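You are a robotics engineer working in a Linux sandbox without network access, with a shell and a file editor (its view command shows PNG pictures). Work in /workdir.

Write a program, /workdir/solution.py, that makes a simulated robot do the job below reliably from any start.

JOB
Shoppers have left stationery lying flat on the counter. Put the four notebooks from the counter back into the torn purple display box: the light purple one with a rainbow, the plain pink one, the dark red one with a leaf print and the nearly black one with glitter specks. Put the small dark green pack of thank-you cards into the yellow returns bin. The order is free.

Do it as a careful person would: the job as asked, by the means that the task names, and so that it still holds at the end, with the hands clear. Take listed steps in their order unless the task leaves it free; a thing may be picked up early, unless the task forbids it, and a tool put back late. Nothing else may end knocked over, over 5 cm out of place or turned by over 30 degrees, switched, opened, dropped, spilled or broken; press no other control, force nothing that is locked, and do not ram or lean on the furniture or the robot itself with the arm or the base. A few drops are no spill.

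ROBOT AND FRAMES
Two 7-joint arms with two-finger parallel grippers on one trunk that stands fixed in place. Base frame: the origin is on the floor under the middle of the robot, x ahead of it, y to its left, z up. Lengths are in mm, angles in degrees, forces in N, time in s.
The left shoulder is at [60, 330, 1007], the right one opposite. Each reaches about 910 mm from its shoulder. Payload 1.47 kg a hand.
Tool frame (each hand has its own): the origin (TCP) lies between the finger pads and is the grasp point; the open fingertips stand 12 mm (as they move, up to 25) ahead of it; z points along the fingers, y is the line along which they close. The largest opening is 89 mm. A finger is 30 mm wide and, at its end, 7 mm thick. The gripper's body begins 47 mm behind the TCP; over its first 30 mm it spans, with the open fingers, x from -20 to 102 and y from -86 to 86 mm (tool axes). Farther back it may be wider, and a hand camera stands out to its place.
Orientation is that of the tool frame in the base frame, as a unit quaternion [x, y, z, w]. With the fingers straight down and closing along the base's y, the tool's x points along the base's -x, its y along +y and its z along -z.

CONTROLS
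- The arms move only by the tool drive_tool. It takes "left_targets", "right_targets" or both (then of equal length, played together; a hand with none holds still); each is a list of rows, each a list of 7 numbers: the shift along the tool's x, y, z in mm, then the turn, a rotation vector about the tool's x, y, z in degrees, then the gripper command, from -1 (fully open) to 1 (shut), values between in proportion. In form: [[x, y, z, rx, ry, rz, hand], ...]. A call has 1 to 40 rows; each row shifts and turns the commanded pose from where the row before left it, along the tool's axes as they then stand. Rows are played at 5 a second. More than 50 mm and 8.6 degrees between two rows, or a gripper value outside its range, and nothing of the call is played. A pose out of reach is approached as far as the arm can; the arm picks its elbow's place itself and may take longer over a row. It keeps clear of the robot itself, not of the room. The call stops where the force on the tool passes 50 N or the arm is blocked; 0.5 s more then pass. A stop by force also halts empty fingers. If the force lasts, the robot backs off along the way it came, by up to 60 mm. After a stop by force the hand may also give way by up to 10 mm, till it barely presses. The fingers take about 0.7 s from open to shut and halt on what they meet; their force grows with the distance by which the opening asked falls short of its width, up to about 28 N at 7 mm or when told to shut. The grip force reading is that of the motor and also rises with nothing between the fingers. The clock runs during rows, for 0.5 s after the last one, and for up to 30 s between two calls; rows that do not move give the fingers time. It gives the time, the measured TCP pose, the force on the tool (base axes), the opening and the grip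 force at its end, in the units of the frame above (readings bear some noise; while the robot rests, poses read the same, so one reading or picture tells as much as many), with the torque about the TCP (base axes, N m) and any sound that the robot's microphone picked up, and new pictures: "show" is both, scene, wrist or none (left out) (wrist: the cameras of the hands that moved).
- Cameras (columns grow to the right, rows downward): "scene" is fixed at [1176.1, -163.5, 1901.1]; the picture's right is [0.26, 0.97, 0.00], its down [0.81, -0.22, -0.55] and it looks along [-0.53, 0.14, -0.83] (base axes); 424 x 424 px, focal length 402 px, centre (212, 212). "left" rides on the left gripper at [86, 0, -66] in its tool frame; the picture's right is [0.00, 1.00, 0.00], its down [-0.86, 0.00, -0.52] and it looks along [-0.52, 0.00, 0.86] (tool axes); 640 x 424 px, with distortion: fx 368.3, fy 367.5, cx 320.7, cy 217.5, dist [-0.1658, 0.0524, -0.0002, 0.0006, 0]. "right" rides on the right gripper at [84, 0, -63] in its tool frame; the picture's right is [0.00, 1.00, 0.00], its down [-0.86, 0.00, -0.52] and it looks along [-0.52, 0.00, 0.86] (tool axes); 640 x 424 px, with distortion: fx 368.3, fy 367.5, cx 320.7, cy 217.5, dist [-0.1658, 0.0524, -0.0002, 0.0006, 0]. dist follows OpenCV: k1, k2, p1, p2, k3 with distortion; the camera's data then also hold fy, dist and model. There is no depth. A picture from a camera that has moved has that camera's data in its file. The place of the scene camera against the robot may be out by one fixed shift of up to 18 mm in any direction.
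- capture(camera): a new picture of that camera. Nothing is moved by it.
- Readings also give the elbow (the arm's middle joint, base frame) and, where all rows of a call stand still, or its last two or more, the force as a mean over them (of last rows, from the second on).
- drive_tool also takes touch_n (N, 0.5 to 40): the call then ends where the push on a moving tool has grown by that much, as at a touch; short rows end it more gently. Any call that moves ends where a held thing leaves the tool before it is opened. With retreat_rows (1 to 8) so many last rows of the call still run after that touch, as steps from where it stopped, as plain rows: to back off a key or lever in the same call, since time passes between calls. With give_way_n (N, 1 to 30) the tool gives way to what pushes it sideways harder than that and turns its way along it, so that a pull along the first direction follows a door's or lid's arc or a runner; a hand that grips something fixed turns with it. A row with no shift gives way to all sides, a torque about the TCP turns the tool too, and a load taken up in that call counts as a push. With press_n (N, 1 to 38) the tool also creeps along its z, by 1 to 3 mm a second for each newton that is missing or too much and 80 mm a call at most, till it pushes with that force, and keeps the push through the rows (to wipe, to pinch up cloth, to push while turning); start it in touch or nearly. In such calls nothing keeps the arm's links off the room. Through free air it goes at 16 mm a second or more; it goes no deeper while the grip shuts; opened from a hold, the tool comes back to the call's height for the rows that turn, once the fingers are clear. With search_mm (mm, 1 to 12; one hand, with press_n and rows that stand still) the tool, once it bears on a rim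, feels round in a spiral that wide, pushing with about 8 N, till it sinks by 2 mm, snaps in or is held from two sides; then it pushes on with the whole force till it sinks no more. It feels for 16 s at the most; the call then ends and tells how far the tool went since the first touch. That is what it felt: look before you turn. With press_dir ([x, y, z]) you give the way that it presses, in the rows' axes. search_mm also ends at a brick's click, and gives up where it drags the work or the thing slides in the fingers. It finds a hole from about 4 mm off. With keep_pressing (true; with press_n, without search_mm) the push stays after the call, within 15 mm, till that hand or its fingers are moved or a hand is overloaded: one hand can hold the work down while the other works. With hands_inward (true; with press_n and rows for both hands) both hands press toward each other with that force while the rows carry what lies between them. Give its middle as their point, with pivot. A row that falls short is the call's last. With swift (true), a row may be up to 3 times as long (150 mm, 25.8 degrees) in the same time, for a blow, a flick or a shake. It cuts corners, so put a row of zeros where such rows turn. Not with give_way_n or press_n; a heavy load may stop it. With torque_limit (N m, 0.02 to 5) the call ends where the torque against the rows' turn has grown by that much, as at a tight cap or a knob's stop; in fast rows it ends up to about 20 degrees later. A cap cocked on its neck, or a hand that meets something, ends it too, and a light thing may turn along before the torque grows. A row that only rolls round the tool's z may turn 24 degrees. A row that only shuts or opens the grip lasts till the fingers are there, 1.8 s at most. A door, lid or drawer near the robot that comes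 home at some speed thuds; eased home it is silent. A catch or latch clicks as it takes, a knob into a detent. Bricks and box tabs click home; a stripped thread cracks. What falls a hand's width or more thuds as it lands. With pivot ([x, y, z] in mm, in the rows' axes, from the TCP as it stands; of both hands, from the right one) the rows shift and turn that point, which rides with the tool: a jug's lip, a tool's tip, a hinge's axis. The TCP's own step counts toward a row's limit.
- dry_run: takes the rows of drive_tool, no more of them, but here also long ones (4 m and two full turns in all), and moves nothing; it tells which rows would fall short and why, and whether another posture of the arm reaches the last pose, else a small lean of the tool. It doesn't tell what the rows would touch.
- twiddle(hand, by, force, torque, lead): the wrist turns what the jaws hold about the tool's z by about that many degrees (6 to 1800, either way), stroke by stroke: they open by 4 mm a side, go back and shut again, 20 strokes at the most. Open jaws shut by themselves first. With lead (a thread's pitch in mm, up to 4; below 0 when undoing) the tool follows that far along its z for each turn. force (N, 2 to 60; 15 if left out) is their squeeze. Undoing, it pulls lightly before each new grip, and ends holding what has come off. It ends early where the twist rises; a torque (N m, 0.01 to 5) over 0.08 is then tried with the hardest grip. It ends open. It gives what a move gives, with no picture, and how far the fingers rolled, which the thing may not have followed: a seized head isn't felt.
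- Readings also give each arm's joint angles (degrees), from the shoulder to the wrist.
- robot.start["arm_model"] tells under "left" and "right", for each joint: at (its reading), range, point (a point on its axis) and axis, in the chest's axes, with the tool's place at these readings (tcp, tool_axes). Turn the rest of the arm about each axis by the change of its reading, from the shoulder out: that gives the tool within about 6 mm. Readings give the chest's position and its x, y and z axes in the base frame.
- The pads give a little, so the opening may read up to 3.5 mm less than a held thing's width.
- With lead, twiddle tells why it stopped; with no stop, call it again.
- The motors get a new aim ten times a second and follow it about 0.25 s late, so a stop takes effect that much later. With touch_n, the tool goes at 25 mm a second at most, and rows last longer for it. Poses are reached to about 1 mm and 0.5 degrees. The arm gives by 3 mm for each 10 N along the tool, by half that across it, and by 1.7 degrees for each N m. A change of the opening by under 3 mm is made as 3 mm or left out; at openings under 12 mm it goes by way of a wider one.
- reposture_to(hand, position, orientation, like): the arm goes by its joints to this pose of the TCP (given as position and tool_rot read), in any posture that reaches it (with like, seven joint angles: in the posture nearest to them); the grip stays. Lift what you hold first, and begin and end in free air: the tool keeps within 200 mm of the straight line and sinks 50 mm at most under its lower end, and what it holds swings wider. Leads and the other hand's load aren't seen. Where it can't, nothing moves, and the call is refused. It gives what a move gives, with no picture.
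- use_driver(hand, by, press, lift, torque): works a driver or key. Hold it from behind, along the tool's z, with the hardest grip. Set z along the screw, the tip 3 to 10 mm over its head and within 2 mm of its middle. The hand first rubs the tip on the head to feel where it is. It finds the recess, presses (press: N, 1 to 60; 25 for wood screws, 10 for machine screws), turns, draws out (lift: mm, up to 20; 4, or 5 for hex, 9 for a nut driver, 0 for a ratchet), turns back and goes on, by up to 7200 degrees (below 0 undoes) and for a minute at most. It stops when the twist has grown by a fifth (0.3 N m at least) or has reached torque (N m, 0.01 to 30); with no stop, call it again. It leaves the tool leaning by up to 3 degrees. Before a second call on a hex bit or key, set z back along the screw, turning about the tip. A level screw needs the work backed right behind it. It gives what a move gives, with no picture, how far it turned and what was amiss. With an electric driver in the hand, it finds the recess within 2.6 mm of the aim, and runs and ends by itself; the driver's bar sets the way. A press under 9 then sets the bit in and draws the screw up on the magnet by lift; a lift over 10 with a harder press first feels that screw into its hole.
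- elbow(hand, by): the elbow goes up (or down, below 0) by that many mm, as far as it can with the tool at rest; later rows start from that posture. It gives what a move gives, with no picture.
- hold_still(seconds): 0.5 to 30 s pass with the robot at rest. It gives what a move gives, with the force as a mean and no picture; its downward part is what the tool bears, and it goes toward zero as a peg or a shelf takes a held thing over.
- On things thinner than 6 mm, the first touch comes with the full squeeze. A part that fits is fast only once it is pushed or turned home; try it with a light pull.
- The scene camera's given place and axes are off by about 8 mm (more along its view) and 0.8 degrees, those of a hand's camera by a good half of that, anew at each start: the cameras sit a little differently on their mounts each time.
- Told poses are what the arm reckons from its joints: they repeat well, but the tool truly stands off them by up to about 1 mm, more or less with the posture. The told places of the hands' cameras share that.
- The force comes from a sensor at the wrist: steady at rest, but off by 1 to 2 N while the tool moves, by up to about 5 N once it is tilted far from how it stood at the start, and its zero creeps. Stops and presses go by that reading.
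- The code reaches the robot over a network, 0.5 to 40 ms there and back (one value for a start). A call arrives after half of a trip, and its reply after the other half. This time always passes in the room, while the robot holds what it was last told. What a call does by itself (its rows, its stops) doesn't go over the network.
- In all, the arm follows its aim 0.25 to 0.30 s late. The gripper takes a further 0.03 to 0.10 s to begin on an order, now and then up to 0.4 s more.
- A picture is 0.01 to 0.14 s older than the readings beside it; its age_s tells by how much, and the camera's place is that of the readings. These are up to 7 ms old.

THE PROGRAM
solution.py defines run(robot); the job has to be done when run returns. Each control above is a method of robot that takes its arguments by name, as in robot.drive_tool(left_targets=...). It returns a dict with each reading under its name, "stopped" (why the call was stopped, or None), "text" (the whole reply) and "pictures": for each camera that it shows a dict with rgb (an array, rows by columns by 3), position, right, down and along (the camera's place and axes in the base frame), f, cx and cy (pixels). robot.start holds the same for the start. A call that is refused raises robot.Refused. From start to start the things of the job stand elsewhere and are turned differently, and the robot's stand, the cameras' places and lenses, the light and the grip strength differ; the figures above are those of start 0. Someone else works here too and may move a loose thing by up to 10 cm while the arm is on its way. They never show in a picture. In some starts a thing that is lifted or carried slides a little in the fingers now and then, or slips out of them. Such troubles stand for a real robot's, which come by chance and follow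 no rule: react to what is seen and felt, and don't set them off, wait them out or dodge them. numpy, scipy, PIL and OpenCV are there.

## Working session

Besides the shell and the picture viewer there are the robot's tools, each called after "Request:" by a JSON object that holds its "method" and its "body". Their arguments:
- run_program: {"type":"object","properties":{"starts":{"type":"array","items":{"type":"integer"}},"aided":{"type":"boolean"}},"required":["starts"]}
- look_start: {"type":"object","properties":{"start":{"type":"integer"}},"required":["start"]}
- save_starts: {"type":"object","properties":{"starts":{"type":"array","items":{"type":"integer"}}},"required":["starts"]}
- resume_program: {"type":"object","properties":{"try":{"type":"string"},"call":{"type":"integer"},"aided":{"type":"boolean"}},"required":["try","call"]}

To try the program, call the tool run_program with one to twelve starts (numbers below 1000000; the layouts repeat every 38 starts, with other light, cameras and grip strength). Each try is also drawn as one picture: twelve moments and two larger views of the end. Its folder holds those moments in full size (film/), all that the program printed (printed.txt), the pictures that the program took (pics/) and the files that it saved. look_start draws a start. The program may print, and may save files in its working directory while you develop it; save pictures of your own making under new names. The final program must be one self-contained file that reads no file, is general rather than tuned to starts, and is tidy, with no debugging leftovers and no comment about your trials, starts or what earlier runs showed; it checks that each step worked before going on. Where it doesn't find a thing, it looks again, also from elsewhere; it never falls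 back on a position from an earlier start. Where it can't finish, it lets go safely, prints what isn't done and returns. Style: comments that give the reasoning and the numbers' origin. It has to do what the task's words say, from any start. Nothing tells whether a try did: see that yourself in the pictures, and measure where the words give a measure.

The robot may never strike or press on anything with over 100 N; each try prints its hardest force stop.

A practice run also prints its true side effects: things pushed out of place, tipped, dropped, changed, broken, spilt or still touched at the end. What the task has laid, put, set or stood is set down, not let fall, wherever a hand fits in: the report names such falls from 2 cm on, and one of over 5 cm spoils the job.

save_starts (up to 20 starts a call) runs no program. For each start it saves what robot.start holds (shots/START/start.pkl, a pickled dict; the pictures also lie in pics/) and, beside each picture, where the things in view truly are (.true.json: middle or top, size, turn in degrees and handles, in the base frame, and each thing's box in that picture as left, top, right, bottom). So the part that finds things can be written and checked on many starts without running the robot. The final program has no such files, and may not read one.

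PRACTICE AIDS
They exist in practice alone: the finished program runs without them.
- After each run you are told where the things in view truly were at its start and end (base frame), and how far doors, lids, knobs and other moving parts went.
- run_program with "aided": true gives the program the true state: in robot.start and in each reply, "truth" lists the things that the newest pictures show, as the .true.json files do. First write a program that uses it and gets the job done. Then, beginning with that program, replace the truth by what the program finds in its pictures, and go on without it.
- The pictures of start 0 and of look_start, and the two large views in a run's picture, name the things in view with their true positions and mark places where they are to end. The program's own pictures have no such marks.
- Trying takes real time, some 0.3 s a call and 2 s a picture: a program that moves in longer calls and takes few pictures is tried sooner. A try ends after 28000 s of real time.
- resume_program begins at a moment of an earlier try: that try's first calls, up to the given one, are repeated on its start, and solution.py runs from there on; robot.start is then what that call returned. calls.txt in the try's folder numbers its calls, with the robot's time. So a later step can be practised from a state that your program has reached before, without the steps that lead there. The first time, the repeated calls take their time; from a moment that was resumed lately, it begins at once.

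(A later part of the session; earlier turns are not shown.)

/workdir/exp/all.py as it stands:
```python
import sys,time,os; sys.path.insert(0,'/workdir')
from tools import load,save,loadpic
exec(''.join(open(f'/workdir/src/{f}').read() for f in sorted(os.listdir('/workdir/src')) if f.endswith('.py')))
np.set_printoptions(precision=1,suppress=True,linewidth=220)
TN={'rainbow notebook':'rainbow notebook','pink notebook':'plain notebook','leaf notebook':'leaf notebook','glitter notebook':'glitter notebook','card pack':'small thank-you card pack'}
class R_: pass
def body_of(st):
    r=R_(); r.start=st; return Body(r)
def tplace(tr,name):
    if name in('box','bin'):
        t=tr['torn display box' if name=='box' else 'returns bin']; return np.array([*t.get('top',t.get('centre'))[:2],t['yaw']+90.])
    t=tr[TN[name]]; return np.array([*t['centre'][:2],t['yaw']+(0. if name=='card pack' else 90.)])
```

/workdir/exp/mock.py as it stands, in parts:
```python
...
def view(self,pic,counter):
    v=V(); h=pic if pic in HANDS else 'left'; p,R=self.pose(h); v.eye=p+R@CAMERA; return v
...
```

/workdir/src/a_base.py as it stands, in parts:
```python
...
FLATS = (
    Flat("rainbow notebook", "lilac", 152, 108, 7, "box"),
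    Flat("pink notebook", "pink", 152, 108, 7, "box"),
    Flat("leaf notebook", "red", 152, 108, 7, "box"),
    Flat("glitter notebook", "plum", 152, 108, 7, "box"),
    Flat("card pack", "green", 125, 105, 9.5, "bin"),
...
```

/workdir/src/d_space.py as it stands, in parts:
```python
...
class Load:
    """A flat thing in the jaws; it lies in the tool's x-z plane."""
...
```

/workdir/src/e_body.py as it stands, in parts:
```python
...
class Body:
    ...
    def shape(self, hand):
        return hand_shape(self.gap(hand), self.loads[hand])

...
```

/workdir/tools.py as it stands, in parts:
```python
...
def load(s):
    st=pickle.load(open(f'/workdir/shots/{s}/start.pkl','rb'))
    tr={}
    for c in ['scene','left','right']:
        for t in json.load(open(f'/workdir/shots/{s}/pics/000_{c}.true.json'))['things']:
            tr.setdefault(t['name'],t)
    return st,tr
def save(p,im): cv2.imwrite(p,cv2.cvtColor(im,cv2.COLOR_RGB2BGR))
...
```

```bash
cd /workdir && head -c 28000 runs/010_start9/printed.txt | cut -c1-170
```

```text
[0|0] find_counter call 0
[12|11]   begin -> left cost 0 q [ 54.5 -34.3 -62.7  95.9   0.5  97.  -82.4] 
[12|11]   find_counter -> [309.  477.3   0.6]
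[12|11] find_home box call 10
[12|13]   see box [0, 1, 2, 3, 4, 5] err [ 4.4 -7.8  0.6]
[17|17]   begin -> left cost 0 q [ 61.9  -9.6 -50.6 103.6 -11.2  51.9   7.6] 
[17|17]   see box [6] err [ 9.  -4.   2.5]
[17|18] find_home bin call 13
[17|18]   see bin [0, 1, 2, 3, 4, 5] err [-5.   2.   0.1]
[20|20]   begin -> left cost 0 q [ 41.6  34.5 -31.8  53.3  21.7  65.4  -8.4] 
[20|21]   see bin [7] err [ 2. -6.  0.]
[20|21]   see card pack [0, 1, 2, 3, 4, 5, 6, 7] err [ 0.3 -3.2  0.3] [ 238.7 -917.   113.8]
[20|21]   see rainbow notebook [0, 1, 2, 3, 4, 5, 6, 7] err [-6.6  2.2  0.2] [  53.5 -277.7   80.6]
[20|22]   see leaf notebook [0, 1, 2, 3, 4, 5, 6, 7] err [-1.4  0.8  0.5] [ 237.3 -502.   166.9]
[20|22]   see glitter notebook [0, 1, 2, 3, 4, 5, 6, 7] err [-5.7 -0.1 -0.5] [  52.4 -657.   101.9]
[20|22]   see pink notebook [0, 1, 2, 3, 4, 5, 6, 7] err [-0.9 -4.6  0.1] [ 59.4 -62.4  77.5]
[20|26] put_away glitter notebook call 16
[20|27] slide glitter notebook call 16
[28|32]   begin -> left cost 182 q [ 67.6  31.5 -14.3  61.9   7.4  87.5 -21.9] (84, array([  60., -660.,  165.]))
[30|34]   see glitter notebook [8] err [-0.7 -7.4 -0.6] [  57.3 -664.3  101.8]
[30|34]   edge 4.0
[34|37]   glide touch_n touched off [-0.4 -0.1 10.1] F [-0.1, 0.3, 0.6] gap 84.0
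[39|44]   glide press_n  off [ 0.7  0.4 -0.9] F [0.2, 0.1, 6.8] gap 86.1
[39|45]   STOP drive_tool stopped in row 2 (left hand): the held thing left the tool; the commanded pose is now the measured one
glitter notebook: stopped in row 2 (left hand): the held thing left the tool; the commanded pose is now the measured one
[40|45] recover call 24
[44|52] put_away rainbow notebook call 26
[44|53] slide rainbow notebook call 26
[56|63]   begin -> left cost 170 q [ 61.4 -30.6 -27.7 128.9 -13.8  79.  -59.2] (84, array([  50., -270.,  210.]))
[56|64]   see rainbow notebook [9] err [-2.9 -5.8 -0.4] [  53.  -285.7   80. ]
[56|64]   edge 1.5
[59|67]   glide touch_n touched off [-0.3  0.4 10.3] F [0.1, 0.1, 0.7] gap 84.4
[65|73]   glide press_n  off [ 1.4 -1.3  1.7] F [-1.4, -0.2, 9.8] gap 79.6
[65|73]   STOP drive_tool stopped in row 2 (left hand): the held thing left the tool; the commanded pose is now the measured one
rainbow notebook: stopped in row 2 (left hand): the held thing left the tool; the commanded pose is now the measured one
[65|73] recover call 34
[69|80] put_away leaf notebook call 36
[69|80] slide leaf notebook call 36
[77|88]   begin -> left cost 252 q [  55.4  -12.2   -9.8  134.   -35.2   34.4 -122.4] (84, array([  50., -450.,  210.]))
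[77|88]   see leaf notebook [10] err [-8.5  3.   0.2] [ 224.8 -499.7  166.6]
[77|88]   edge None
[81|91]   glide touch_n touched off [ 0.  -0.6 13. ] F [-0.1, 0.1, 0.3] gap 84.8
[85|96]   glide press_n  off [ 0.2  0.2 -0.8] F [-0.1, 0.6, 3.5] gap 85.2
[88|99]   see leaf notebook [11] err [-9.5 -4.2 -0.6] [  45.1 -465.    26.9]
[88|99]   edge -9.5
[88|99] slide leaf notebook call 45
[91|102]   begin -> left cost 0 q [  71.4   -8.8  -22.2  112.9   -3.4   75.2 -101.7] (84, array([  23.6, -450. ,  210. ]))
[91|103]   see leaf notebook [12] err [-5.8 -1.7 -0.5] [  58.3 -462.5   26.9]
[91|103]   edge 3.0
[94|105]   glide touch_n touched off [-0.6 -0.6  9.8] F [0.0, 0.0, 0.8] gap 84.8
[96|107]   glide press_n  off [ 0.4  0.3 -0.2] F [0.4, 1.5, 8.3] gap 85.2
[96|108]   STOP drive_tool stopped in row 2 (left hand): the held thing left the tool; the commanded pose is now the measured one
leaf notebook: stopped in row 2 (left hand): the held thing left the tool; the commanded pose is now the measured one
[97|108] recover call 52
[101|113] find glitter notebook call 54
[106|117]   begin -> left cost 0 q [ 63.9   5.6 -18.  103.   32.5  58.1 -70.9] 
[106|117]   see glitter notebook [13] err [-2.7 -4.2 -0.4] [  65.4 -658.2  130. ]
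[106|117]   edge 1.0
[106|117] put_away glitter notebook call 57
[106|118] slide glitter notebook call 57
[109|121]   begin -> left cost 132 q [ 69.1  32.8 -19.7  60.8  10.7  88.    2.9] (84, array([  50., -660.,  180.]))
[109|122]   see glitter notebook [14] err [ 2.7 -6.3 -0.4] [  69.7 -660.3  130. ]
[109|122]   edge 5.5
[113|125]   glide touch_n touched off [-0.2  0.1 10.4] F [0.1, 0.5, 1.1] gap 84.0
[118|130]   glide press_n  off [ 1.  -0.4 -0.7] F [1.6, -0.3, 5.8] gap 84.8
[120|132]   see glitter notebook [15] err [ 5.1 -2.1  0.2] [  64.7 -656.1  135.6]
[120|132]   edge 3.5
[120|132] slide glitter notebook call 66
[123|134]   begin -> left cost 132 q [ 70.4  32.6 -21.6  61.2  11.3  88.    7.4] (84, array([  50., -660.,  180.]))
[123|135]   see glitter notebook [16] err [ 2.5 -6.5  0.2] [  58.5 -660.6  135.6]
[123|135]   edge -3.0
[126|138]   glide touch_n touched off [-0.1  0.6 10.3] F [0.1, 0.5, 1.1] gap 83.6
[130|142]   glide press_n  off [ 0.8 -1.6 -0.4] F [0.6, -0.3, 7.5] gap 84.8
[133|145]   see glitter notebook [17] err [ 5.4 -2.5 -0.1] [  63.5 -656.5  156.3]
[133|145]   edge 3.5
[133|145] slide glitter notebook call 75
[135|146]   begin -> left cost 0 q [ 71.1  31.7 -23.4  63.1  12.2  87.3  27.5] (84, array([  37., -660.,  180.]))
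[135|147]   see glitter notebook [18] err [ 4.  -4.6 -0.5] [  58.5 -658.7  155.9]
[135|147]   edge -2.0
[138|150]   glide touch_n touched off [-0.5  0.6 10.3] F [0.6, 0.6, 1.2] gap 83.6
[140|152]   glide press_n  off [ 1.4 -1.2 -0.6] F [0.9, -0.5, 6.7] gap 84.8
[143|155]   see glitter notebook [19] err [ 5.2 -2.7 -0.5] [  44.8 -661.6  171.9]
[143|155]   edge 1.0
[143|155] pinch glitter notebook call 84
[148|159]   begin -> left cost 51 q [  59.3   31.6   43.5  121.1 -101.   108.    53.9] 
[149|161]   see glitter notebook [20] err [-7.1 -7.8 -0.2] [  31.4 -666.5  172.2]
[153|164]   glide touch_n  off [ 0.1 -0.5  0.3] F [0.6, 0.5, 0.3] gap 40.0
[157|168] stand left call 95
[161|174]   begin -> left cost 0 q [ 28.2 -17.8 -15.2 118.1  -4.6  79.   14.6] -1
[169|182]   glide touch_n touched off [-0.4  0.3 12.1] F [0.7, 0.3, 0.2] gap 6.8
[173|186] find_home box call 104
[175|188]   begin -> left cost 0 q [ 14.6   6.1 -22.1  87.   30.1  72.3 -64. ] 
[175|189]   see box [21] err [28.  -6.  37.5]
[175|190]   see rainbow notebook [21] err [-0.2 -3.1 -0.4] [  53.4 -280.    36. ]
[175|193] put_away pink notebook call 107
[175|193] slide pink notebook call 107
[182|199]   begin -> left cost 26420 q [  8.3 -28.9 -18.1 129.9  -9.   77.8 -17.6] (89, array([ 60., -75.,  75.]))
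[183|201]   see pink notebook [22] err [ 4.7 -3.8 -0.8] [ 56.5 -61.8  76.6]
[183|201]   edge 6.0
[187|204]   glide touch_n touched off [ 0.8 -0.3 10.3] F [-0.1, -0.2, 0.5] gap 88.8
[188|205]   glide press_n  off [ 1.3  1.  -0.6] F [-2.0, 1.8, 8.4] gap 89.2
[191|208]   see pink notebook [23] err [ 5.9 -4.6  0.1] [ 64.6 -75.7  72.5]
[191|208]   edge 0.5
[191|208] slide pink notebook call 117
pink notebook: no arm has a way to do this step
[191|208] recover call 117
[193|212] put_away card pack call 119
[193|213] slide card pack call 119
[207|226]   begin -> right cost 255 q [-61.7  12.7  54.3  94.4 -11.   78.7  60.5] (81, array([   80., -1110.,    90.]))
[209|228]   see card pack [24] err [-1.1 -2.2  0.1] [ 222.3 -916.   113.5]
[209|228]   edge -19.0
[213|231]   glide touch_n touched off [ 0.1  0.9 10.6] F [-0.4, 0.1, 1.3] gap 81.2
[219|238]   glide press_n  off [ 1.3 -0.8 -0.5] F [2.3, 0.6, 5.7] gap 82.0
[221|240]   see card pack [25] err [-1.6 -1.7  0.3] [   79.7 -1113.8    89.7]
[221|240]   edge 0.5
[221|240] slide card pack call 133
[224|243]   begin -> right cost 25 q [-70.9  -2.2  30.1 106.2   1.   75.8 -41. ] (89, array([   22.5, -1140. ,    90. ]))
[225|244]   see card pack [26] err [ 1.1 -0.3  0.6] [   81.9 -1112.4    90. ]
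[225|244]   edge 1.0
[229|247]   glide touch_n touched off [ 0.4 -0.5 10.2] F [0.5, 0.0, 1.0] gap 88.8
[231|249]   glide press_n  off [ 1.2  0.2 -0.3] F [2.0, 1.1, 6.4] gap 89.2
[233|252]   see card pack [27] err [ 0.6 -0.7 -0.3] [   24.1 -1139.2    89.1]
[233|252]   edge 1.5
[233|252] pinch card pack call 143
[236|254]   begin -> right cost 147 q [-96.5   5.6  -6.5 147.5  78.7  96.4 -63.9] 
[237|256]   see card pack [28] err [-14.5  -5.1  -0. ] [    7.5 -1143.4    89.4]
[240|260]   glide touch_n  off [ 0.4  0.8 -0.2] F [-0.2, -0.4, -0.9] gap 40.0
[245|266] lay right call 152
[253|277]   begin -> right cost 0 q [ -5.   35.4  50.2  87.  -85.8  44.6  -9.3] (array([1., 0., 0.]), 90)
[258|284]   glide touch_n touched off [-0.6 -0.8 11.4] F [0.3, -0.1, 0.0] gap 9.6
[265|291] find_home bin call 163
[267|293]   begin -> right cost 0 q [  4.2  45.2  55.4  43.1 -43.9  73.6  13.8] 
[267|294]   see bin [29] err [-6.   0.   1.5]
[267|296] find leaf notebook call 166
[273|301]   begin -> right cost 0 q [  -5.3   45.3   78.2   71.3  -17.1  111.2 -117.6] 
[273|302]   see leaf notebook [30] err [-1.2  1.4  3. ] [  29.  -453.2   33.4]
[273|302]   edge 5.0
[273|302] put_away leaf notebook call 170
[273|302] pinch leaf notebook call 170
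[288|315]   begin -> left cost 239 q [ 82.   30.6  16.6 111.1 -63.2 118.5  60.5] 
[290|317]   see leaf notebook [31] err [ -3.2 -15.1  -0.4] [  21.8 -469.6   30. ]
[294|320]   glide touch_n  off [ 0.1 -0.9  0.4] F [0.4, 0.3, 0.2] gap 40.0
[298|325] stand left call 185
[300|329]   begin -> left cost 0 q [ 62.4 -24.7 -42.2 117.8 -16.4  81.3  25.5] 1
[307|337]   glide touch_n touched off [ 0.7 -0.2 12. ] F [0.4, 0.1, 0.2] gap 6.8
[311|341] find_home box call 193
[313|343]   begin -> left cost 0 q [ 35.8   8.  -45.9  86.5  34.1  74.  -66.5] 
[313|344]   see box [32] err [ 89. -59.  47.]
[313|344]   see rainbow notebook [32] err [ 1.5 -5.1 -0.4] [  59.6 -282.    35.9]
[313|346] find rainbow notebook call 196
[318|349]   begin -> left cost 0 q [  34.9  -23.8  -31.9  124.7   17.6   85.  -109. ] 
[318|350]   see rainbow notebook [33] err [-4.6 -6.3 -0.5] [  53.4 -283.1   35.9]
[318|350]   edge -0.5
[318|350] put_away rainbow notebook call 199
[318|350] slide rainbow notebook call 199
[321|354]   begin -> left cost 0 q [  40.6  -30.1  -11.9  131.4   -6.2   78.2 -111.4] (84, array([  23.6, -270. ,  210. ]))
[322|356]   see rainbow notebook [34] err [-6.5 -2.7 -0.4] [  52.1 -279.5   36. ]
[322|356]   edge -2.0
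[326|358]   glide touch_n touched off [ 0.7 -0.6 10.4] F [0.3, 0.2, 0.6] gap 84.0
[327|360]   glide press_n  off [ 0.7 -0.2  1.2] F [-0.6, 0.3, 9.9] gap 81.2
[330|363]   see rainbow notebook [35] err [-40.5   2.2  -6.4] [  20.1 -274.3   30. ]
[330|363]   edge -1.0
[330|363] slide rainbow notebook call 209
[331|365]   begin -> left cost 0 q [  38.7  -29.9  -10.5  131.5   -5.4   78.  -112.3] (84, array([  23.6, -270. ,  210. ]))
[331|365]   see rainbow notebook [36] err [-39.3   2.2  -6.4] [  22.3 -274.3   30. ]
[331|365]   edge 1.5
[335|368]   glide touch_n touched off [-0.2 -0.2 10. ] F [0.0, -0.3, 1.1] gap 84.4
[336|370]   glide press_n  off [ 1.4 -0.  -0.6] F [0.0, 0.0, 6.3] gap 84.8
[337|373]   SOUND heard: thud, thud, thud
[339|373]   see rainbow notebook [37] NONE 
[339|373]   edge -1.5
[339|373] slide rainbow notebook call 218
[340|375]   begin -> left cost 0 q [  37.   -29.3   -9.1  131.1   -4.7   78.3 -113. ] (84, array([  23.6, -270. ,  210. ]))
[340|376]   see rainbow notebook [38] NONE 
[340|376]   edge 1.0
[345|379]   glide touch_n touched off [ 0.2 -0.5  3.5] F [0.0, 0.1, 0.8] gap 84.0
[346|381]   see rainbow notebook [39] NONE 
[346|381]   edge 0.0
[346|381] slide rainbow notebook call 225
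[346|382]   begin -> left cost 0 q [  36.5  -30.    -8.7  131.7   -4.4   77.8 -112.7] (84, array([  23.6, -270. ,  210. ]))
[346|383]   see rainbow notebook [40] NONE 
[346|383]   edge 0.0
[351|386]   glide touch_n touched off [ 0.1 -0.6  3.5] F [-0.1, 0.5, 0.3] gap 83.6
[353|388]   see rainbow notebook [41] NONE 
[353|388]   edge 0.0
[353|388] slide rainbow notebook call 231
[353|389]   begin -> left cost 0 q [  36.2  -29.5   -8.3  131.4   -4.3   77.9 -112.8] (84, array([  23.6, -270. ,  210. ]))
[353|390]   see rainbow notebook [42] NONE 
[353|390]   edge 0.0
[358|393]   glide touch_n touched off [ 0.8 -0.1  3.6] F [-0.3, 1.0, 1.1] gap 84.0
[360|395]   see rainbow notebook [43] NONE 
[360|395]   edge -0.5
[360|395] slide rainbow notebook call 237
[360|396]   begin -> left cost 0 q [  35.8  -30.2   -8.   131.9   -4.2   77.7 -113.3] (84, array([  23.6, -270. ,  210. ]))
[360|396]   see rainbow notebook [44] NONE 
[360|396]   edge 0.5
[364|399]   glide touch_n touched off [ 0.3 -0.5  3.6] F [0.1, -0.1, 1.0] gap 84.0
[366|401]   see rainbow notebook [45] NONE 
[366|401]   edge -0.5
[366|401] slide rainbow notebook call 243
[366|402]   begin -> left cost 0 q [  35.5  -30.    -7.7  131.8   -4.1   77.7 -113.3] (84, array([  23.6, -270. ,  210. ]))
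[366|403]   see rainbow notebook [46] NONE 
[366|403]   edge 0.5
[371|406]   glide touch_n touched off [ 0.3 -0.3  3.5] F [0.2, 0.6, 0.8] gap 84.0
[373|408]   see rainbow notebook [47] NONE 
[373|408]   edge 0.0
[373|408] slide rainbow notebook call 249
[373|409]   begin -> left cost 0 q [  35.1  -30.    -7.6  131.7   -4.    77.9 -113.7] (84, array([  23.6, -270. ,  210. ]))
[373|410]   see rainbow notebook [48] NONE 
[373|410]   edge 0.0
[377|413]   glide touch_n touched off [-0.  -0.6  3.3] F [0.1, 0.1, 0.9] gap 84.0
[379|415]   see rainbow notebook [49] NONE 
[379|415]   edge 0.0
[379|415] slide rainbow notebook call 255
[379|416]   begin -> left cost 0 q [  34.8  -30.1   -7.4  131.8   -3.9   77.8 -113.8] (84, array([  23.6, -270. ,  210. ]))
[379|416]   see rainbow notebook [50] NONE 
[379|416]   edge 0.0
[384|419]   glide touch_n touched off [-0.   0.   3.3] F [0.1, 0.0, 1.1] gap 84.0
[385|421]   see rainbow notebook [51] NONE 
[385|421]   edge 0.0
[385|421] slide rainbow notebook call 261
[385|422]   begin -> left cost 0 q [  34.5  -29.9   -7.2  131.5   -3.7   78.1 -113.9] (84, array([  23.6, -270. ,  210. ]))
[385|423]   see rainbow notebook [52] NONE 
[385|423]   edge 0.0
[390|426]   glide touch_n touched off [-0.4 -0.7  3.3] F [0.7, 0.3, 0.7] gap 84.0
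[392|427]   see rainbow notebook [53] NONE 
[392|427]   edge 0.0
[392|427] slide rainbow notebook call 267
[392|429]   begin -> left cost 0 q [  34.2  -29.6   -7.1  131.3   -3.6   78.  -114.1] (84, array([  23.6, -270. ,  210. ]))
[392|429]   see rainbow notebook [54] NONE 
[392|429]   edge 0.0
[396|432]   glide touch_n touched off [ 0.4 -0.9  3.3] F [0.2, 0.5, 1.0] gap 84.0
[398|434]   see rainbow notebook [55] NONE 
[398|434]   edge 0.0
[398|434] slide rainbow notebook call 273
[398|435]   begin -> left cost 0 q [  33.9  -29.8   -6.8  131.5   -3.5   78.  -114.1] (84, array([  23.6, -270. ,  210. ]))
[398|436]   see rainbow notebook [56] NONE 
[398|436]   edge 0.0
[403|439]   glide touch_n touched off [-0.5 -1.   3.5] F [0.5, 0.4, 1.3] gap 84.0
[404|440]   see rainbow notebook [57] NONE 
[404|440]   edge 0.0
[404|440] slide rainbow notebook call 279
[404|442]   begin -> left cost 0 q [  33.7  -29.7   -6.7  131.5   -3.4   78.  -114.3] (84, array([  23.6, -270. ,  210. ]))
[404|442]   see rainbow notebook [58] NONE 
[404|442]   edge 0.0
[409|445]   glide touch_n touched off [-0.1 -0.7  3.5] F [0.1, 0.2, 0.6] gap 84.0
[411|447]   see rainbow notebook [59] NONE 
[411|447]   edge -0.5
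[411|447] slide rainbow notebook call 285
[411|448]   begin -> left cost 0 q [  33.5  -29.7   -6.5  131.6   -3.3   77.8 -114.3] (84, array([  23.6, -270. ,  210. ]))
[411|448]   see rainbow notebook [60] NONE 
[411|448]   edge 0.5
[416|451]   glide touch_n touched off [-0.4  0.   3.3] F [0.3, 0.0, 0.3] gap 84.0
[417|453]   see rainbow notebook [61] NONE 
[417|453]   edge 0.0
rainbow notebook: the rainbow notebook would not come to the edge
[417|453] recover call 291
[420|456] find rainbow notebook call 293
[423|458]   begin -> left cost 0 q [  26.8  -21.6  -25.4  124.1   20.    86.3 -111.6] 
[423|459]   see rainbow notebook [62] NONE 
[423|459]   edge 2.0
[423|459] put_away rainbow notebook call 296
[423|459] slide rainbow notebook call 296
[426|462]   begin -> left cost 0 q [  33.4  -29.4   -6.3  131.3   -3.2   78.  -114.4] (84, array([  23.6, -270. ,  210. ]))
[426|463]   see rainbow notebook [63] NONE 
[426|463]   edge -2.0
[430|466]   glide touch_n touched off [1.  0.  3.5] F [-0.4, 0.1, 0.4] gap 84.0
[431|467]   see rainbow notebook [64] NONE 
[431|467]   edge 0.0
[431|467] slide rainbow notebook call 303
[431|468]   begin -> left cost 0 q [  33.2  -29.8   -6.1  131.7   -3.1   77.8 -114.4] (84, array([  23.6, -270. ,  210. ]))
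[431|469]   see rainbow notebook [65] NONE 
[431|469]   edge -0.5
[436|472]   glide touch_n touched off [0.1 0.2 3.2] F [0.3, 0.1, 0.5] gap 84.0
[438|474]   see rainbow notebook [66] NONE 
[438|474]   edge 0.0
[438|474] slide rainbow notebook call 309
[438|475]   begin -> left cost 0 q [  33.1  -29.7   -6.1  131.5   -3.1   77.9 -114.5] (84, array([  23.6, -270. ,  210. ]))
[438|475]   see rainbow notebook [67] NONE 
[438|475]   edge 0.5
[442|478]   glide touch_n touched off [-0.6 -0.1  3.3] F [0.0, -0.1, 0.4] gap 84.0
[444|480]   see rainbow notebook [68] NONE 
[444|480]   edge -0.5
[444|480] slide rainbow notebook call 315
[444|481]   begin -> left cost 0 q [  33.1  -29.7   -5.8  131.7   -3.1   77.8 -114.5] (84, array([  23.6, -270. ,  210. ]))
[444|482]   see rainbow notebook [69] NONE 
[444|482]   edge 0.5
[449|485]   glide touch_n touched off [ 0.1 -0.4  3.3] F [0.3, 0.2, 0.2] gap 84.0
[450|486]   see rainbow notebook [70] NONE 
[450|486]   edge -0.5
[450|486] slide rainbow notebook call 321
[450|487]   begin -> left cost 0 q [  32.9  -29.7   -5.8  131.6   -3.    77.9 -114.6] (84, array([  23.6, -270. ,  210. ]))
[450|488]   see rainbow notebook [71] NONE 
[450|488]   edge 0.5
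[455|491]   glide touch_n touched off [-0.1 -0.1  3.6] F [0.6, 0.0, 0.5] gap 84.0
[458|494]   see rainbow notebook [72] NONE 
[458|494]   edge 0.0
[458|494] slide rainbow notebook call 327
[458|495]   begin -> left cost 0 q [  32.7  -29.6   -5.8  131.7   -3.    77.5 -114.3] (84, array([  23.6, -270. ,  210. ]))
[458|495]   see rainbow notebook [73] NONE 
[458|495]   edge 0.0
[463|499]   glide touch_n touched off [-0.6  0.3  3.7] F [0.1, 0.4, 0.6] gap 84.0
[466|501]   see rainbow notebook [74] NONE 
[466|501]   edge 0.0
[466|501] slide rainbow notebook call 333
[466|502]   begin -> left cost 0 q [  32.7  -29.3   -5.8  131.5   -3.    77.6 -114.8] (84, array([  23.6, -270. ,  210. ]))
[466|503]   see rainbow notebook [75] NONE 
[466|503]   edge 0.0
[471|506]   glide touch_n touched off [-0.   0.   3.4] F [0.3, 0.3, 0.2] gap 84.0
[473|508]   see rainbow notebook [76] NONE 
[473|508]   edge 0.0
[473|508] slide rainbow notebook call 339
[473|509]   begin -> left cost 0 q [  32.6  -29.4   -5.8  131.2   -2.9   78.1 -114.8] (84, array([  23.6, -270. ,  210. ]))
[473|510]   see rainbow notebook [77] NONE 
[473|510]   edge 0.0
[477|512]   glide touch_n touched off [ 0.3 -1.   3.5] F [0.1, 0.4, 0.6] gap 84.0
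[479|514]   see rainbow notebook [78] NONE 
[479|514]   edge -0.5
[479|514] slide rainbow notebook call 345
[479|515]   begin -> left cost 0 q [  32.4  -30.3   -5.8  132.1   -2.7   77.4 -115.1] (84, array([  23.6, -270. ,  210. ]))
[479|515]   see rainbow notebook [79] NONE 
[479|515]   edge 0.5
[484|518]   glide touch_n touched off [ 0.2 -0.2  3.7] F [0.3, 0.5, 0.1] gap 84.0
[486|520]   see rainbow notebook [80] NONE 
[486|520]   edge 0.0
[486|520] slide rainbow notebook call 351
[486|521]   begin -> left cost 0 q [  32.4  -29.3   -5.4  131.2   -2.8   78.1 -114.4] (84, array([  23.6, -270. ,  210. ]))
[486|521]   see rainbow notebook [81] NONE 
[486|521]   edge 0.0
[490|524]   glide touch_n touched off [-0.1 -0.2  3.6] F [0.9, -0.1, 0.6] gap 84.0
[492|526]   see rainbow notebook [82] NONE 
[492|526]   edge -0.5
[492|526] slide rainbow notebook call 357
[492|527]   begin -> left cost 0 q [  32.2  -29.7   -5.7  131.6   -2.5   77.8 -115. ] (84, array([  23.6, -270. ,  210. ]))
[492|527]   see rainbow notebook [83] NONE 
[492|527]   edge 0.5
[497|530]   glide touch_n touched off [ 0.5 -0.1  3.5] F [0.6, 0.1, 0.2] gap 84.0
[498|532]   see rainbow notebook [84] NONE 
[498|532]   edge 0.0
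[498|532] slide rainbow notebook call 363
[498|533]   begin -> left cost 0 q [  32.2  -29.4   -5.6  131.4   -2.5   78.1 -115.5] (84, array([  23.6, -270. ,  210. ]))
[498|534]   see rainbow notebook [85] NONE 
[498|534]   edge 0.0
[503|536]   glide touch_n touched off [ 0.4 -0.6  3.7] F [0.5, 0.5, 0.4] gap 84.0
[505|538]   see rainbow notebook [86] NONE 
[505|538]   edge 0.0
[505|538] slide rainbow notebook call 369
[505|539]   begin -> left cost 0 q [  32.2  -29.6   -5.1  131.7   -2.9   77.8 -114.5] (84, array([  23.6, -270. ,  210. ]))
[505|540]   see rainbow notebook [87] NONE 
[505|540]   edge 0.0
[509|543]   glide touch_n touched off [ 0.7 -1.   3.6] F [0.8, 0.3, 0.2] gap 84.0
[511|544]   see rainbow notebook [88] NONE 
[511|544]   edge 0.0
[511|544] slide rainbow notebook call 375
[511|545]   begin -> left cost 0 q [  32.1  -30.1   -5.5  131.9   -2.7   77.6 -115.3] (84, array([  23.6, -270. ,  210. ]))
[511|546]   see rainbow notebook [89] NONE 
[511|546]   edge 0.0
[516|548]   glide touch_n touched off [ 0.3 -0.4  3.5] F [-0.1, 0.8, 1.2] gap 84.0
[518|550]   see rainbow notebook [90] NONE 
[518|550]   edge 0.0
rainbow notebook: the rainbow notebook would not come to the edge
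[518|550] recover call 381
[520|553] find rainbow notebook call 383
[522|555]   begin -> left cost 0 q [  25.5  -21.7  -24.2  124.4   20.5   86.2 -111.9] 
[522|555]   see rainbow notebook [91] NONE 
[522|555]   edge 2.5
[522|555] put_away rainbow notebook call 386
[522|555] slide rainbow notebook call 386
[526|559]   begin -> left cost 0 q [  32.2  -29.3   -5.5  131.4   -2.7   77.8 -115.3] (84, array([  23.6, -270. ,  210. ]))
[526|560]   see rainbow notebook [92] NONE 
[526|560]   edge -2.5
[531|563]   glide touch_n touched off [ 0.5 -1.2  3.3] F [0.7, -0.3, 0.1] gap 84.0
[533|565]   see rainbow notebook [93] NONE 
[533|565]   edge -0.5
[533|565] slide rainbow notebook call 393
[533|566]   begin -> left cost 0 q [  32.1  -29.7   -5.3  131.7   -2.7   77.8 -115.1] (84, array([  23.6, -270. ,  210. ]))
[533|567]   see rainbow notebook [94] NONE 
[533|567]   edge 0.5
[538|569]   glide touch_n touched off [-0.7 -0.8  3.3] F [0.7, 0.5, 0.3] gap 84.0
[539|571]   see rainbow notebook [95] NONE 
[539|571]   edge 0.0
[539|571] slide rainbow notebook call 399
[539|572]   begin -> left cost 0 q [  32.1  -29.5   -5.3  131.6   -2.7   77.8 -115.2] (84, array([  23.6, -270. ,  210. ]))
[539|573]   see rainbow notebook [96] NONE 
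[539|573]   edge 0.0
[544|575]   glide touch_n touched off [ 0.3 -0.4  3.3] F [0.4, 0.0, 0.5] gap 84.0
[546|577]   see rainbow notebook [97] NONE 
[546|577]   edge 0.0
[546|577] slide rainbow notebook call 405
[546|578]   begin -> left cost 0 q [  32.1  -29.5   -5.2  131.5   -2.7   78.  -115.2] (84, array([  23.6, -270. ,  210. ]))
[546|578]   see rainbow notebook [98] NONE 
[546|578]   edge 0.0
[550|581]   glide touch_n touched off [-0.  -0.1  3.4] F [0.3, -0.3, 0.3] gap 84.0
[553|583]   see rainbow notebook [99] NONE 
[553|583]   edge 0.0
[553|583] slide rainbow notebook call 411
[553|584]   begin -> left cost 0 q [  32.   -29.8   -5.3  131.7   -2.7   77.7 -115.3] (84, array([  23.6, -270. ,  210. ]))
[553|585]   see rainbow notebook [100] NONE 
[553|585]   edge 0.0
[558|588]   glide touch_n touched off [-0.5 -0.8  3.6] F [-0.1, 0.5, 0.3] gap 84.0
[561|590]   see rainbow notebook [101] NONE 
[561|590]   edge -0.5
[561|590] slide rainbow notebook call 417
[561|591]   begin -> left cost 0 q [  32.   -29.3   -5.4  131.4   -2.6   77.9 -115.5] (84, array([  23.6, -270. ,  210. ]))
[561|591]   see rainbow notebook [102] NONE 
[561|591]   edge 0.5
[566|594]   glide touch_n touched off [-0.   0.2  3.3] F [0.2, 0.5, 0.2] gap 84.0
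[569|597]   see rainbow notebook [103] NONE 
[569|597]   edge 0.0
[569|597] slide rainbow notebook call 423
[569|598]   begin -> left cost 0 q [  31.9  -29.6   -5.3  131.6   -2.7   77.9 -115.4] (84, array([  23.6, -270. ,  210. ]))
[569|598]   see rainbow notebook [104] NONE 
[569|598]   edge 0.0
[573|601]   glide touch_n touched off [0.6 0.  3.6] F [-0.3, 0.5, 0.7] gap 84.0
[575|602]   see rainbow notebook [105] NONE 
[575|602]   edge 0.0
[575|602] slide rainbow notebook call 429
[575|603]   begin -> left cost 0 q [  31.9  -29.4   -5.1  131.4   -2.6   77.9 -114.8] (84, array([  23.6, -270. ,  210. ]))
[575|604]   see rainbow notebook [106] NONE 
[575|604]   edge 0.0
[580|607]   glide touch_n touched off [ 0.1 -0.6  3.5] F [0.2, -0.1, 0.5] gap 84.0
[582|609]   see rainbow notebook [107] NONE 
[582|609]   edge 0.0
[582|609] slide rainbow notebook call 435
[582|610]   begin -> left cost 0 q [  32.   -29.6   -5.   131.5   -2.8   78.  -115.1] (84, array([  23.6, -270. ,  210. ]))
[582|610]   see rainbow notebook [108] NONE 
[582|610]   edge -0.5
[586|613]   glide touch_n touched off [ 0.5 -0.6  3.5] F [-0.1, 0.0, 0.8] gap 84.0
[588|615]   see rainbow notebook [109] NONE 
[588|615]   edge 0.0
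[588|615] slide rainbow notebook call 441
[588|616]   begin -> left cost 0 q [  31.8  -29.7   -5.3  131.7   -2.6   77.9 -115.5] (84, array([  23.6, -270. ,  210. ]))
[588|616]   see rainbow notebook [110] NONE 
[588|616]   edge 0.0
[594|619]   glide touch_n touched off [ 0.5 -0.6  3.4] F [0.2, -0.3, 0.8] gap 84.0
[596|621]   see rainbow notebook [111] NONE 
[596|621]   edge 0.0
[596|621] slide rainbow notebook call 447
[596|622]   begin -> left cost 0 q [  31.8  -29.6   -5.1  131.6   -2.6   77.9 -115.3] (84, array([  23.6, -270. ,  210. ]))
[596|622]   see rainbow notebook [112] NONE 
[596|622]   edge 0.5
[600|625]   glide touch_n touched off [-0.  -0.5  3.3] F [0.0, 0.2, 0.5] gap 84.0
[602|627]   see rainbow notebook [113] NONE 
[602|627]   edge 0.0
[602|627] slide rainbow notebook call 453
[602|628]   begin -> left cost 0 q [  31.8  -29.7   -5.   131.7   -2.6   77.8 -114.7] (84, array([  23.6, -270. ,  210. ]))
[602|629]   see rainbow notebook [114] NONE 
[602|629]   edge -0.5
[607|631]   glide touch_n touched off [-0.  -0.7  3.6] F [-0.2, 0.6, 0.7] gap 84.0
[610|633]   see rainbow notebook [115] NONE 
[610|633]   edge 0.5
[610|633] slide rainbow notebook call 459
[610|634]   begin -> left cost 0 q [  31.7  -29.6   -5.2  131.6   -2.7   77.8 -114.8] (84, array([  23.6, -270. ,  210. ]))
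[610|635]   see rainbow notebook [116] NONE 
[610|635]   edge 0.0
[615|638]   glide touch_n touched off [ 0.5 -0.8  3.7] F [0.2, 0.1, 0.8] gap 84.0
[617|640]   see rainbow notebook [117] NONE 
[617|640]   edge 0.0
[617|640] slide rainbow notebook call 465
[617|641]   begin -> left cost 0 q [  31.7  -30.1   -5.3  132.    -2.5   77.5 -115. ] (84, array([  23.6, -270. ,  210. ]))
[617|642]   see rainbow notebook [118] NONE 
[617|642]   edge 0.0
[622|645]   glide touch_n touched off [ 0.3 -0.6  3.4] F [-0.8, 0.4, 1.0] gap 84.0
[624|647]   see rainbow notebook [119] NONE 
[624|647]   edge 0.0
rainbow notebook: the rainbow notebook would not come to the edge
[624|647] recover call 471
[626|650] find rainbow notebook call 473
[629|652]   begin -> left cost 0 q [  25.2  -21.4  -24.2  124.2   20.5   86.5 -112.3] 
[629|652]   see rainbow notebook [120] NONE 
[629|652]   edge 2.5
[629|652] put_away rainbow notebook call 476
[629|653] slide rainbow notebook call 476
[632|656]   begin -> left cost 0 q [  32.   -29.3   -5.3  131.4   -2.6   78.  -115. ] (84, array([  23.6, -270. ,  210. ]))
[632|657]   see rainbow notebook [121] NONE 
[632|657]   edge -2.5
[637|660]   glide touch_n touched off [-0.  -0.1  3.3] F [0.4, 0.1, 0.3] gap 84.0
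[639|661]   see rainbow notebook [122] NONE 
[639|661]   edge 0.0
[639|661] slide rainbow notebook call 483
[639|662]   begin -> left cost 0 q [  31.9  -29.5   -5.3  131.4   -2.7   78.  -115.4] (84, array([  23.6, -270. ,  210. ]))
[639|663]   see rainbow notebook [123] NONE 
[639|663]   edge 0.0
[643|665]   glide touch_n touched off [ 0.6 -0.6  3.5] F [0.0, 0.6, 0.7] gap 84.0
[646|667]   see rainbow notebook [124] NONE 
[646|667]   edge 0.0
[646|667] slide rainbow notebook call 489
[646|668]   begin -> left cost 0 q [  32.   -29.6   -5.2  131.7 
```

View /workdir/runs/010_start9/film.png

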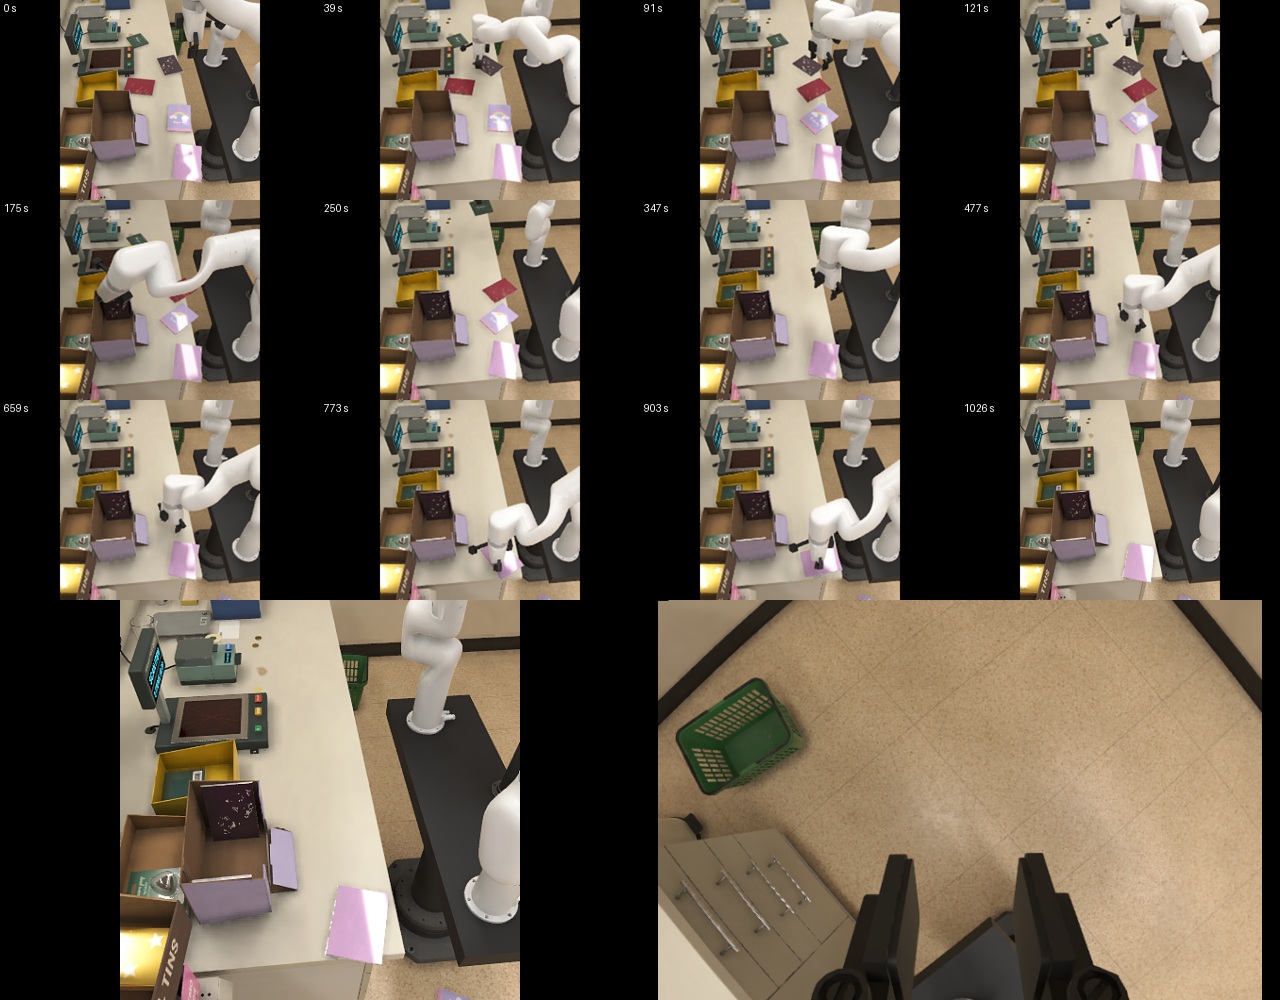

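```bash
cd /workdir && cat tmp/mock_all.txt | cut -c1-200; grep -n "pink" runs/010_start9/printed.txt | grep -v "NONE" | sed -n 8,40p | cut -c1-150; head -30 runs/010_start9/calls.txt | cut -c1-300; ls runs/010_start9 runs/010_start9/pics | head -30
```

```text
573:[730|747] find pink notebook call 563
575:[734|750]   see pink notebook [149] err [ 0.9 -4.6 -0.2] [ 72.5 -75.6  72.2]
577:[734|750] put_away pink notebook call 566
578:[734|751] slide pink notebook call 566
580:[739|756]   see pink notebook [150] err [ 5.1 -4.1  0.1] [ 69.7 -75.2  72.5]
584:[747|763]   see pink notebook [151] err [ 6.4 -3.9 10. ] [ 65.1 -75.   82.5]
586:[747|763] slide pink notebook call 576
588:[748|765]   see pink notebook [152] err [ 5.5 -5.7 10.1] [ 63.1 -76.8  82.5]
592:[756|771]   see pink notebook [153] err [ 7.9 -7.1 22.6] [ 66.5 -78.2  95. ]
594:[756|771] slide pink notebook call 585
596:[758|773]   see pink notebook [154] err [ 6.6 -8.8 22.6] [ 64.3 -79.9  95. ]
600:[766|780]   see pink notebook [155] err [11.  -9.2 34.5] [ 69.6 -80.4 106.9]
602:[766|780] slide pink notebook call 594
604:[767|782]   see pink notebook [156] err [ 10.1 -11.4  34.2] [ 68.2 -82.5 106.6]
608:[775|789]   see pink notebook [157] err [ 14.9 -10.7  44.4] [ 73.5 -81.9 116.8]
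610:[775|789] slide pink notebook call 603
612:[777|791]   see pink notebook [158] err [ 14.1 -12.6  44.4] [ 71.7 -83.8 116.8]
616:[785|798]   see pink notebook [159] err [19.  -8.8 51.9] [ 77.6 -80.  124.3]
618:[785|798] slide pink notebook call 612
620:[786|799]   see pink notebook [160] err [ 18.2 -10.6  51.9] [ 75.8 -81.9 124.4]
624:[794|806]   see pink notebook [161] err [21.5 -8.3 58.8] [ 79.6 -79.6 131.2]
626:[794|806] slide pink notebook call 621
628:[796|808]   see pink notebook [162] err [ 20.9 -10.6  59.2] [ 79.  -81.8 131.6]
632:[804|815]   see pink notebook [163] err [26.5 -7.5 72.6] [ 85.1 -78.8 145. ]
634:[804|815] slide pink notebook call 630
636:[805|817]   see pink notebook [164] err [25.2 -9.3 72.9] [ 82.8 -80.6 145.3]
640:[813|824]   see pink notebook [165] err [27.2 -6.8 79.5] [ 85.8 -78.1 151.9]
642:[813|824] slide pink notebook call 639
644:[814|826]   see pink notebook [166] err [26.3 -8.2 79.5] [ 83.5 -79.5 151.9]
648:[822|833]   see pink notebook [167] err [28.  -6.4 79.8] [ 86.6 -77.7 152.2]
650:[822|833] slide pink notebook call 648
652:[824|835]   see pink notebook [168] err [27.  -7.9 80.1] [ 84.2 -79.3 152.5]
656:[832|842]   see pink notebook [169] err [30.6 -5.5 82.2] [ 89.3 -76.9 154.6]
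1 1.4 s drive_tool
2 1.4 s capture
3 2.8 s drive_tool
4 2.8 s capture
5 5.0 s reposture_to
6 7.6 s reposture_to
7 9.4 s reposture_to
8 11.9 s reposture_to
9 11.9 s dry_run
10 11.9 s capture
11 17.0 s reposture_to
12 17.0 s dry_run
13 17.0 s capture
14 19.9 s reposture_to
15 19.9 s dry_run
16 19.9 s capture
17 28.0 s reposture_to
18 28.1 s dry_run
19 29.8 s drive_tool
20 29.8 s capture
21 31.4 s drive_tool
22 33.5 s drive_tool
23 39.4 s drive_tool
24 40.1 s drive_tool
25 42.4 s drive_tool
26 44.1 s drive_tool
27 53.9 s reposture_to
28 55.5 s reposture_to
29 55.6 s dry_run
30 55.6 s capture
runs/010_start9:
calls.txt
film
film.png
pics
printed.txt
solution.py
views.pkl

runs/010_start9/pics:
000_left.json
000_left.png
000_right.json
000_right.png
000_scene.json
000_scene.png
002_left.json
002_left.png
004_right.json
004_right.png
012_left.json
012_left.png
016_left.json
016_left.png
019_left.json
019_left.png
024_left.json
024_left.png
037_left.json
037_left.png
```

```bash
cd /workdir; ps aux | grep mock | head; cat tmp/mock_all.txt; cat > exp/lv.py <<'E'
# load views of a run: L=views(run); v=mk(L,i)
exec(open('/workdir/exp/all.py').read())
import pickle
def views(run):
    st,log=pickle.load(open(f'/workdir/runs/{run}/views.pkl','rb'))
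    for e in log:
        e['pic']=dict(e['pic'],rgb=cv2.imdecode(e['pic']['rgb'],1)); e['start']=st
    return log
def mk(e,counter='own'):
    b=body_of(e['start']); b.state=e['state']
    for h,l in e['loads'].items():
        b.loads[h]=l and Load(next(f for f in FLATS if f.name==l[0]),l[1])
    return b.view(e['pic'],e['counter'] if isinstance(counter,str) else counter)
E
cat > exp/sv.py <<'E'
# sv.py run out cols scale idx...
exec(open('/workdir/exp/lv.py').read())
L=views(sys.argv[1]); cols=int(sys.argv[3]); sc=float(sys.argv[4]); ims=[]
for i in map(int,sys.argv[5:]):
    im=cv2.resize(L[i]['pic']['rgb'],None,fx=sc,fy=sc,interpolation=cv2.INTER_AREA); im=cv2.copyMakeBorder(im,0,0,0,int(640*sc+.5)-im.shape[1],0); cv2.putText(im,str(i),(3,16),0,0.6,(255,0,0),2); ims.append(im)
while len(ims)%cols: ims.append(ims[0]*0)
save(sys.argv[2],np.vstack([np.hstack(ims[i:i+cols]) for i in range(0,len(ims),cols)]))
E
python3 exp/sv.py 010_start9 tmp/a.png 3 0.7 6 21 32 7 29 35 14 20 28
```

```text
agent     2846  0.0  0.0   4320  2672 ?        S    12:07   0:00 grep mock
pink notebook: no arm has a way to do this step
leaf notebook: no arm has a way to do this step
card pack: no arm has a way to do this step
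glitter notebook: no arm has a way to do this step
pink notebook: no arm has a way to do this step
leaf notebook: no arm has a way to do this step
pink notebook: no arm has a way to do this step
leaf notebook: no arm has a way to do this step
pink notebook: no arm has a way to do this step
leaf notebook: no arm has a way to do this step
glitter notebook: no arm has a way to do this step
glitter notebook: no arm has a way to do this step
glitter notebook: no arm has a way to do this step
glitter notebook: no arm has a way to do this step
Not done: the glitter notebook is not in the box.
0 done 4 {'begin': 48, 'slide': 14, 'recover': 14, 'pinch': 11, 'stand': 3, 'lay': 1, 'find': 12} clock 328 calls 199 cpu 1194
```

View /workdir/tmp/a.png

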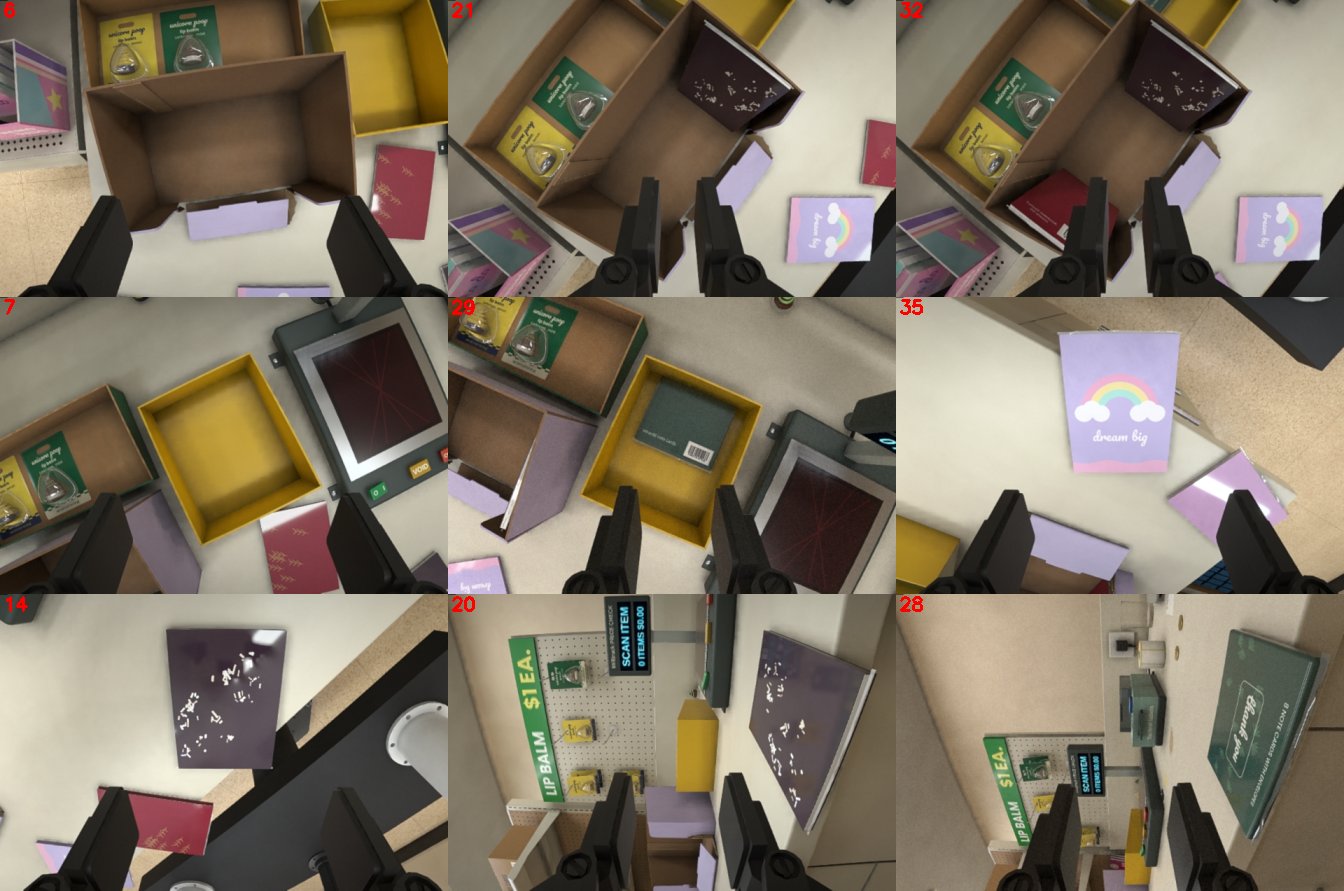

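```bash
cd /workdir && pkill -f exp/mock.py; cat > tmp/t.py <<'E'
exec(open('/workdir/exp/lv.py').read())
L=views('010_start9')
prev={}
for i,e in enumerate(L[:60]):
    ch=[n for n,t in e['truth'].items() if t is not prev.get(n)]
    prev=e['truth']
    print(i,len(ch),end='; ')
E
python3 tmp/t.py; export OMP_NUM_THREADS=1; V=1 timeout 100 python3 -u exp/mock.py 0 | cut -c1-160 | head -40
```

```text
0 8; 1 0; 2 0; 3 7; 4 7; 5 12; 6 14; 7 15; 8 10; 9 14; 10 15; 11 16; 12 11; 13 14; 14 10; 15 13; 16 10; 17 13; 18 10; 19 12; 20 11; 21 21; 22 12; 23 14; 24 20; 25 18; 26 14; 27 15; 28 8; 29 25; 30 0; 31 0; 32 0; 33 0; 34 0; 35 0; 36 0; 37 0; 38 0; 39 0; 40 0; 41 0; 42 0; 43 0; 44 0; 45 0; 46 0; 47 0; 48 0; 49 0; 50 0; 51 0; 52 0; 53 0; 54 0; 55 0; 56 0; 57 0; 58 0; 59 0;      right cost 0 [ 69.3   6.4 -27.2  83.7  30.3  75.6 -63.2] 
     left cost 0 [-68.  -36.8  53.8 111.9  43.8  64.2 -29.8] 
     left cost 60 [-69.5 -33.5  77.2 114.1  68.   33.1 -45.1] 
28 slide [('pink notebook', array([ 87.2, -58.8,   7. ]))]
pink notebook: no arm has a way to do this step
28 recover []
30 slide [('rainbow notebook', array([  79.4, -298.5,  184. ]))]
     left cost 0 [ -72.1  -29.8   93.3   94.8   29.9   84.2 -112.8] (84, array([  37., -300.,  180.]))
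41 pinch [('rainbow notebook', array([  37.6, -300.2,  180. ]))]
     left cost 131 [  54.1   57.9   44.4   78.9  -91.1  139.8 -130.5] 
55 stand []
     left cost 0 [   8.1   -6.4   20.1  107.6    2.2   78.4 -107.1] 
     left cost 0 [ -2.1  -6.1  21.5 100.1 -25.2  69.7  62.9] 
73 slide [('leaf notebook', array([ 104.2, -470.3,    0. ]))]
     right cost 45 [-82.1 -43.4  77.2 109.   58.2  75.9 117.8] (84, array([  31.6, -450. ,  -15. ]))
94 pinch [('leaf notebook', array([  31.5, -455.7,  -15. ]))]
```

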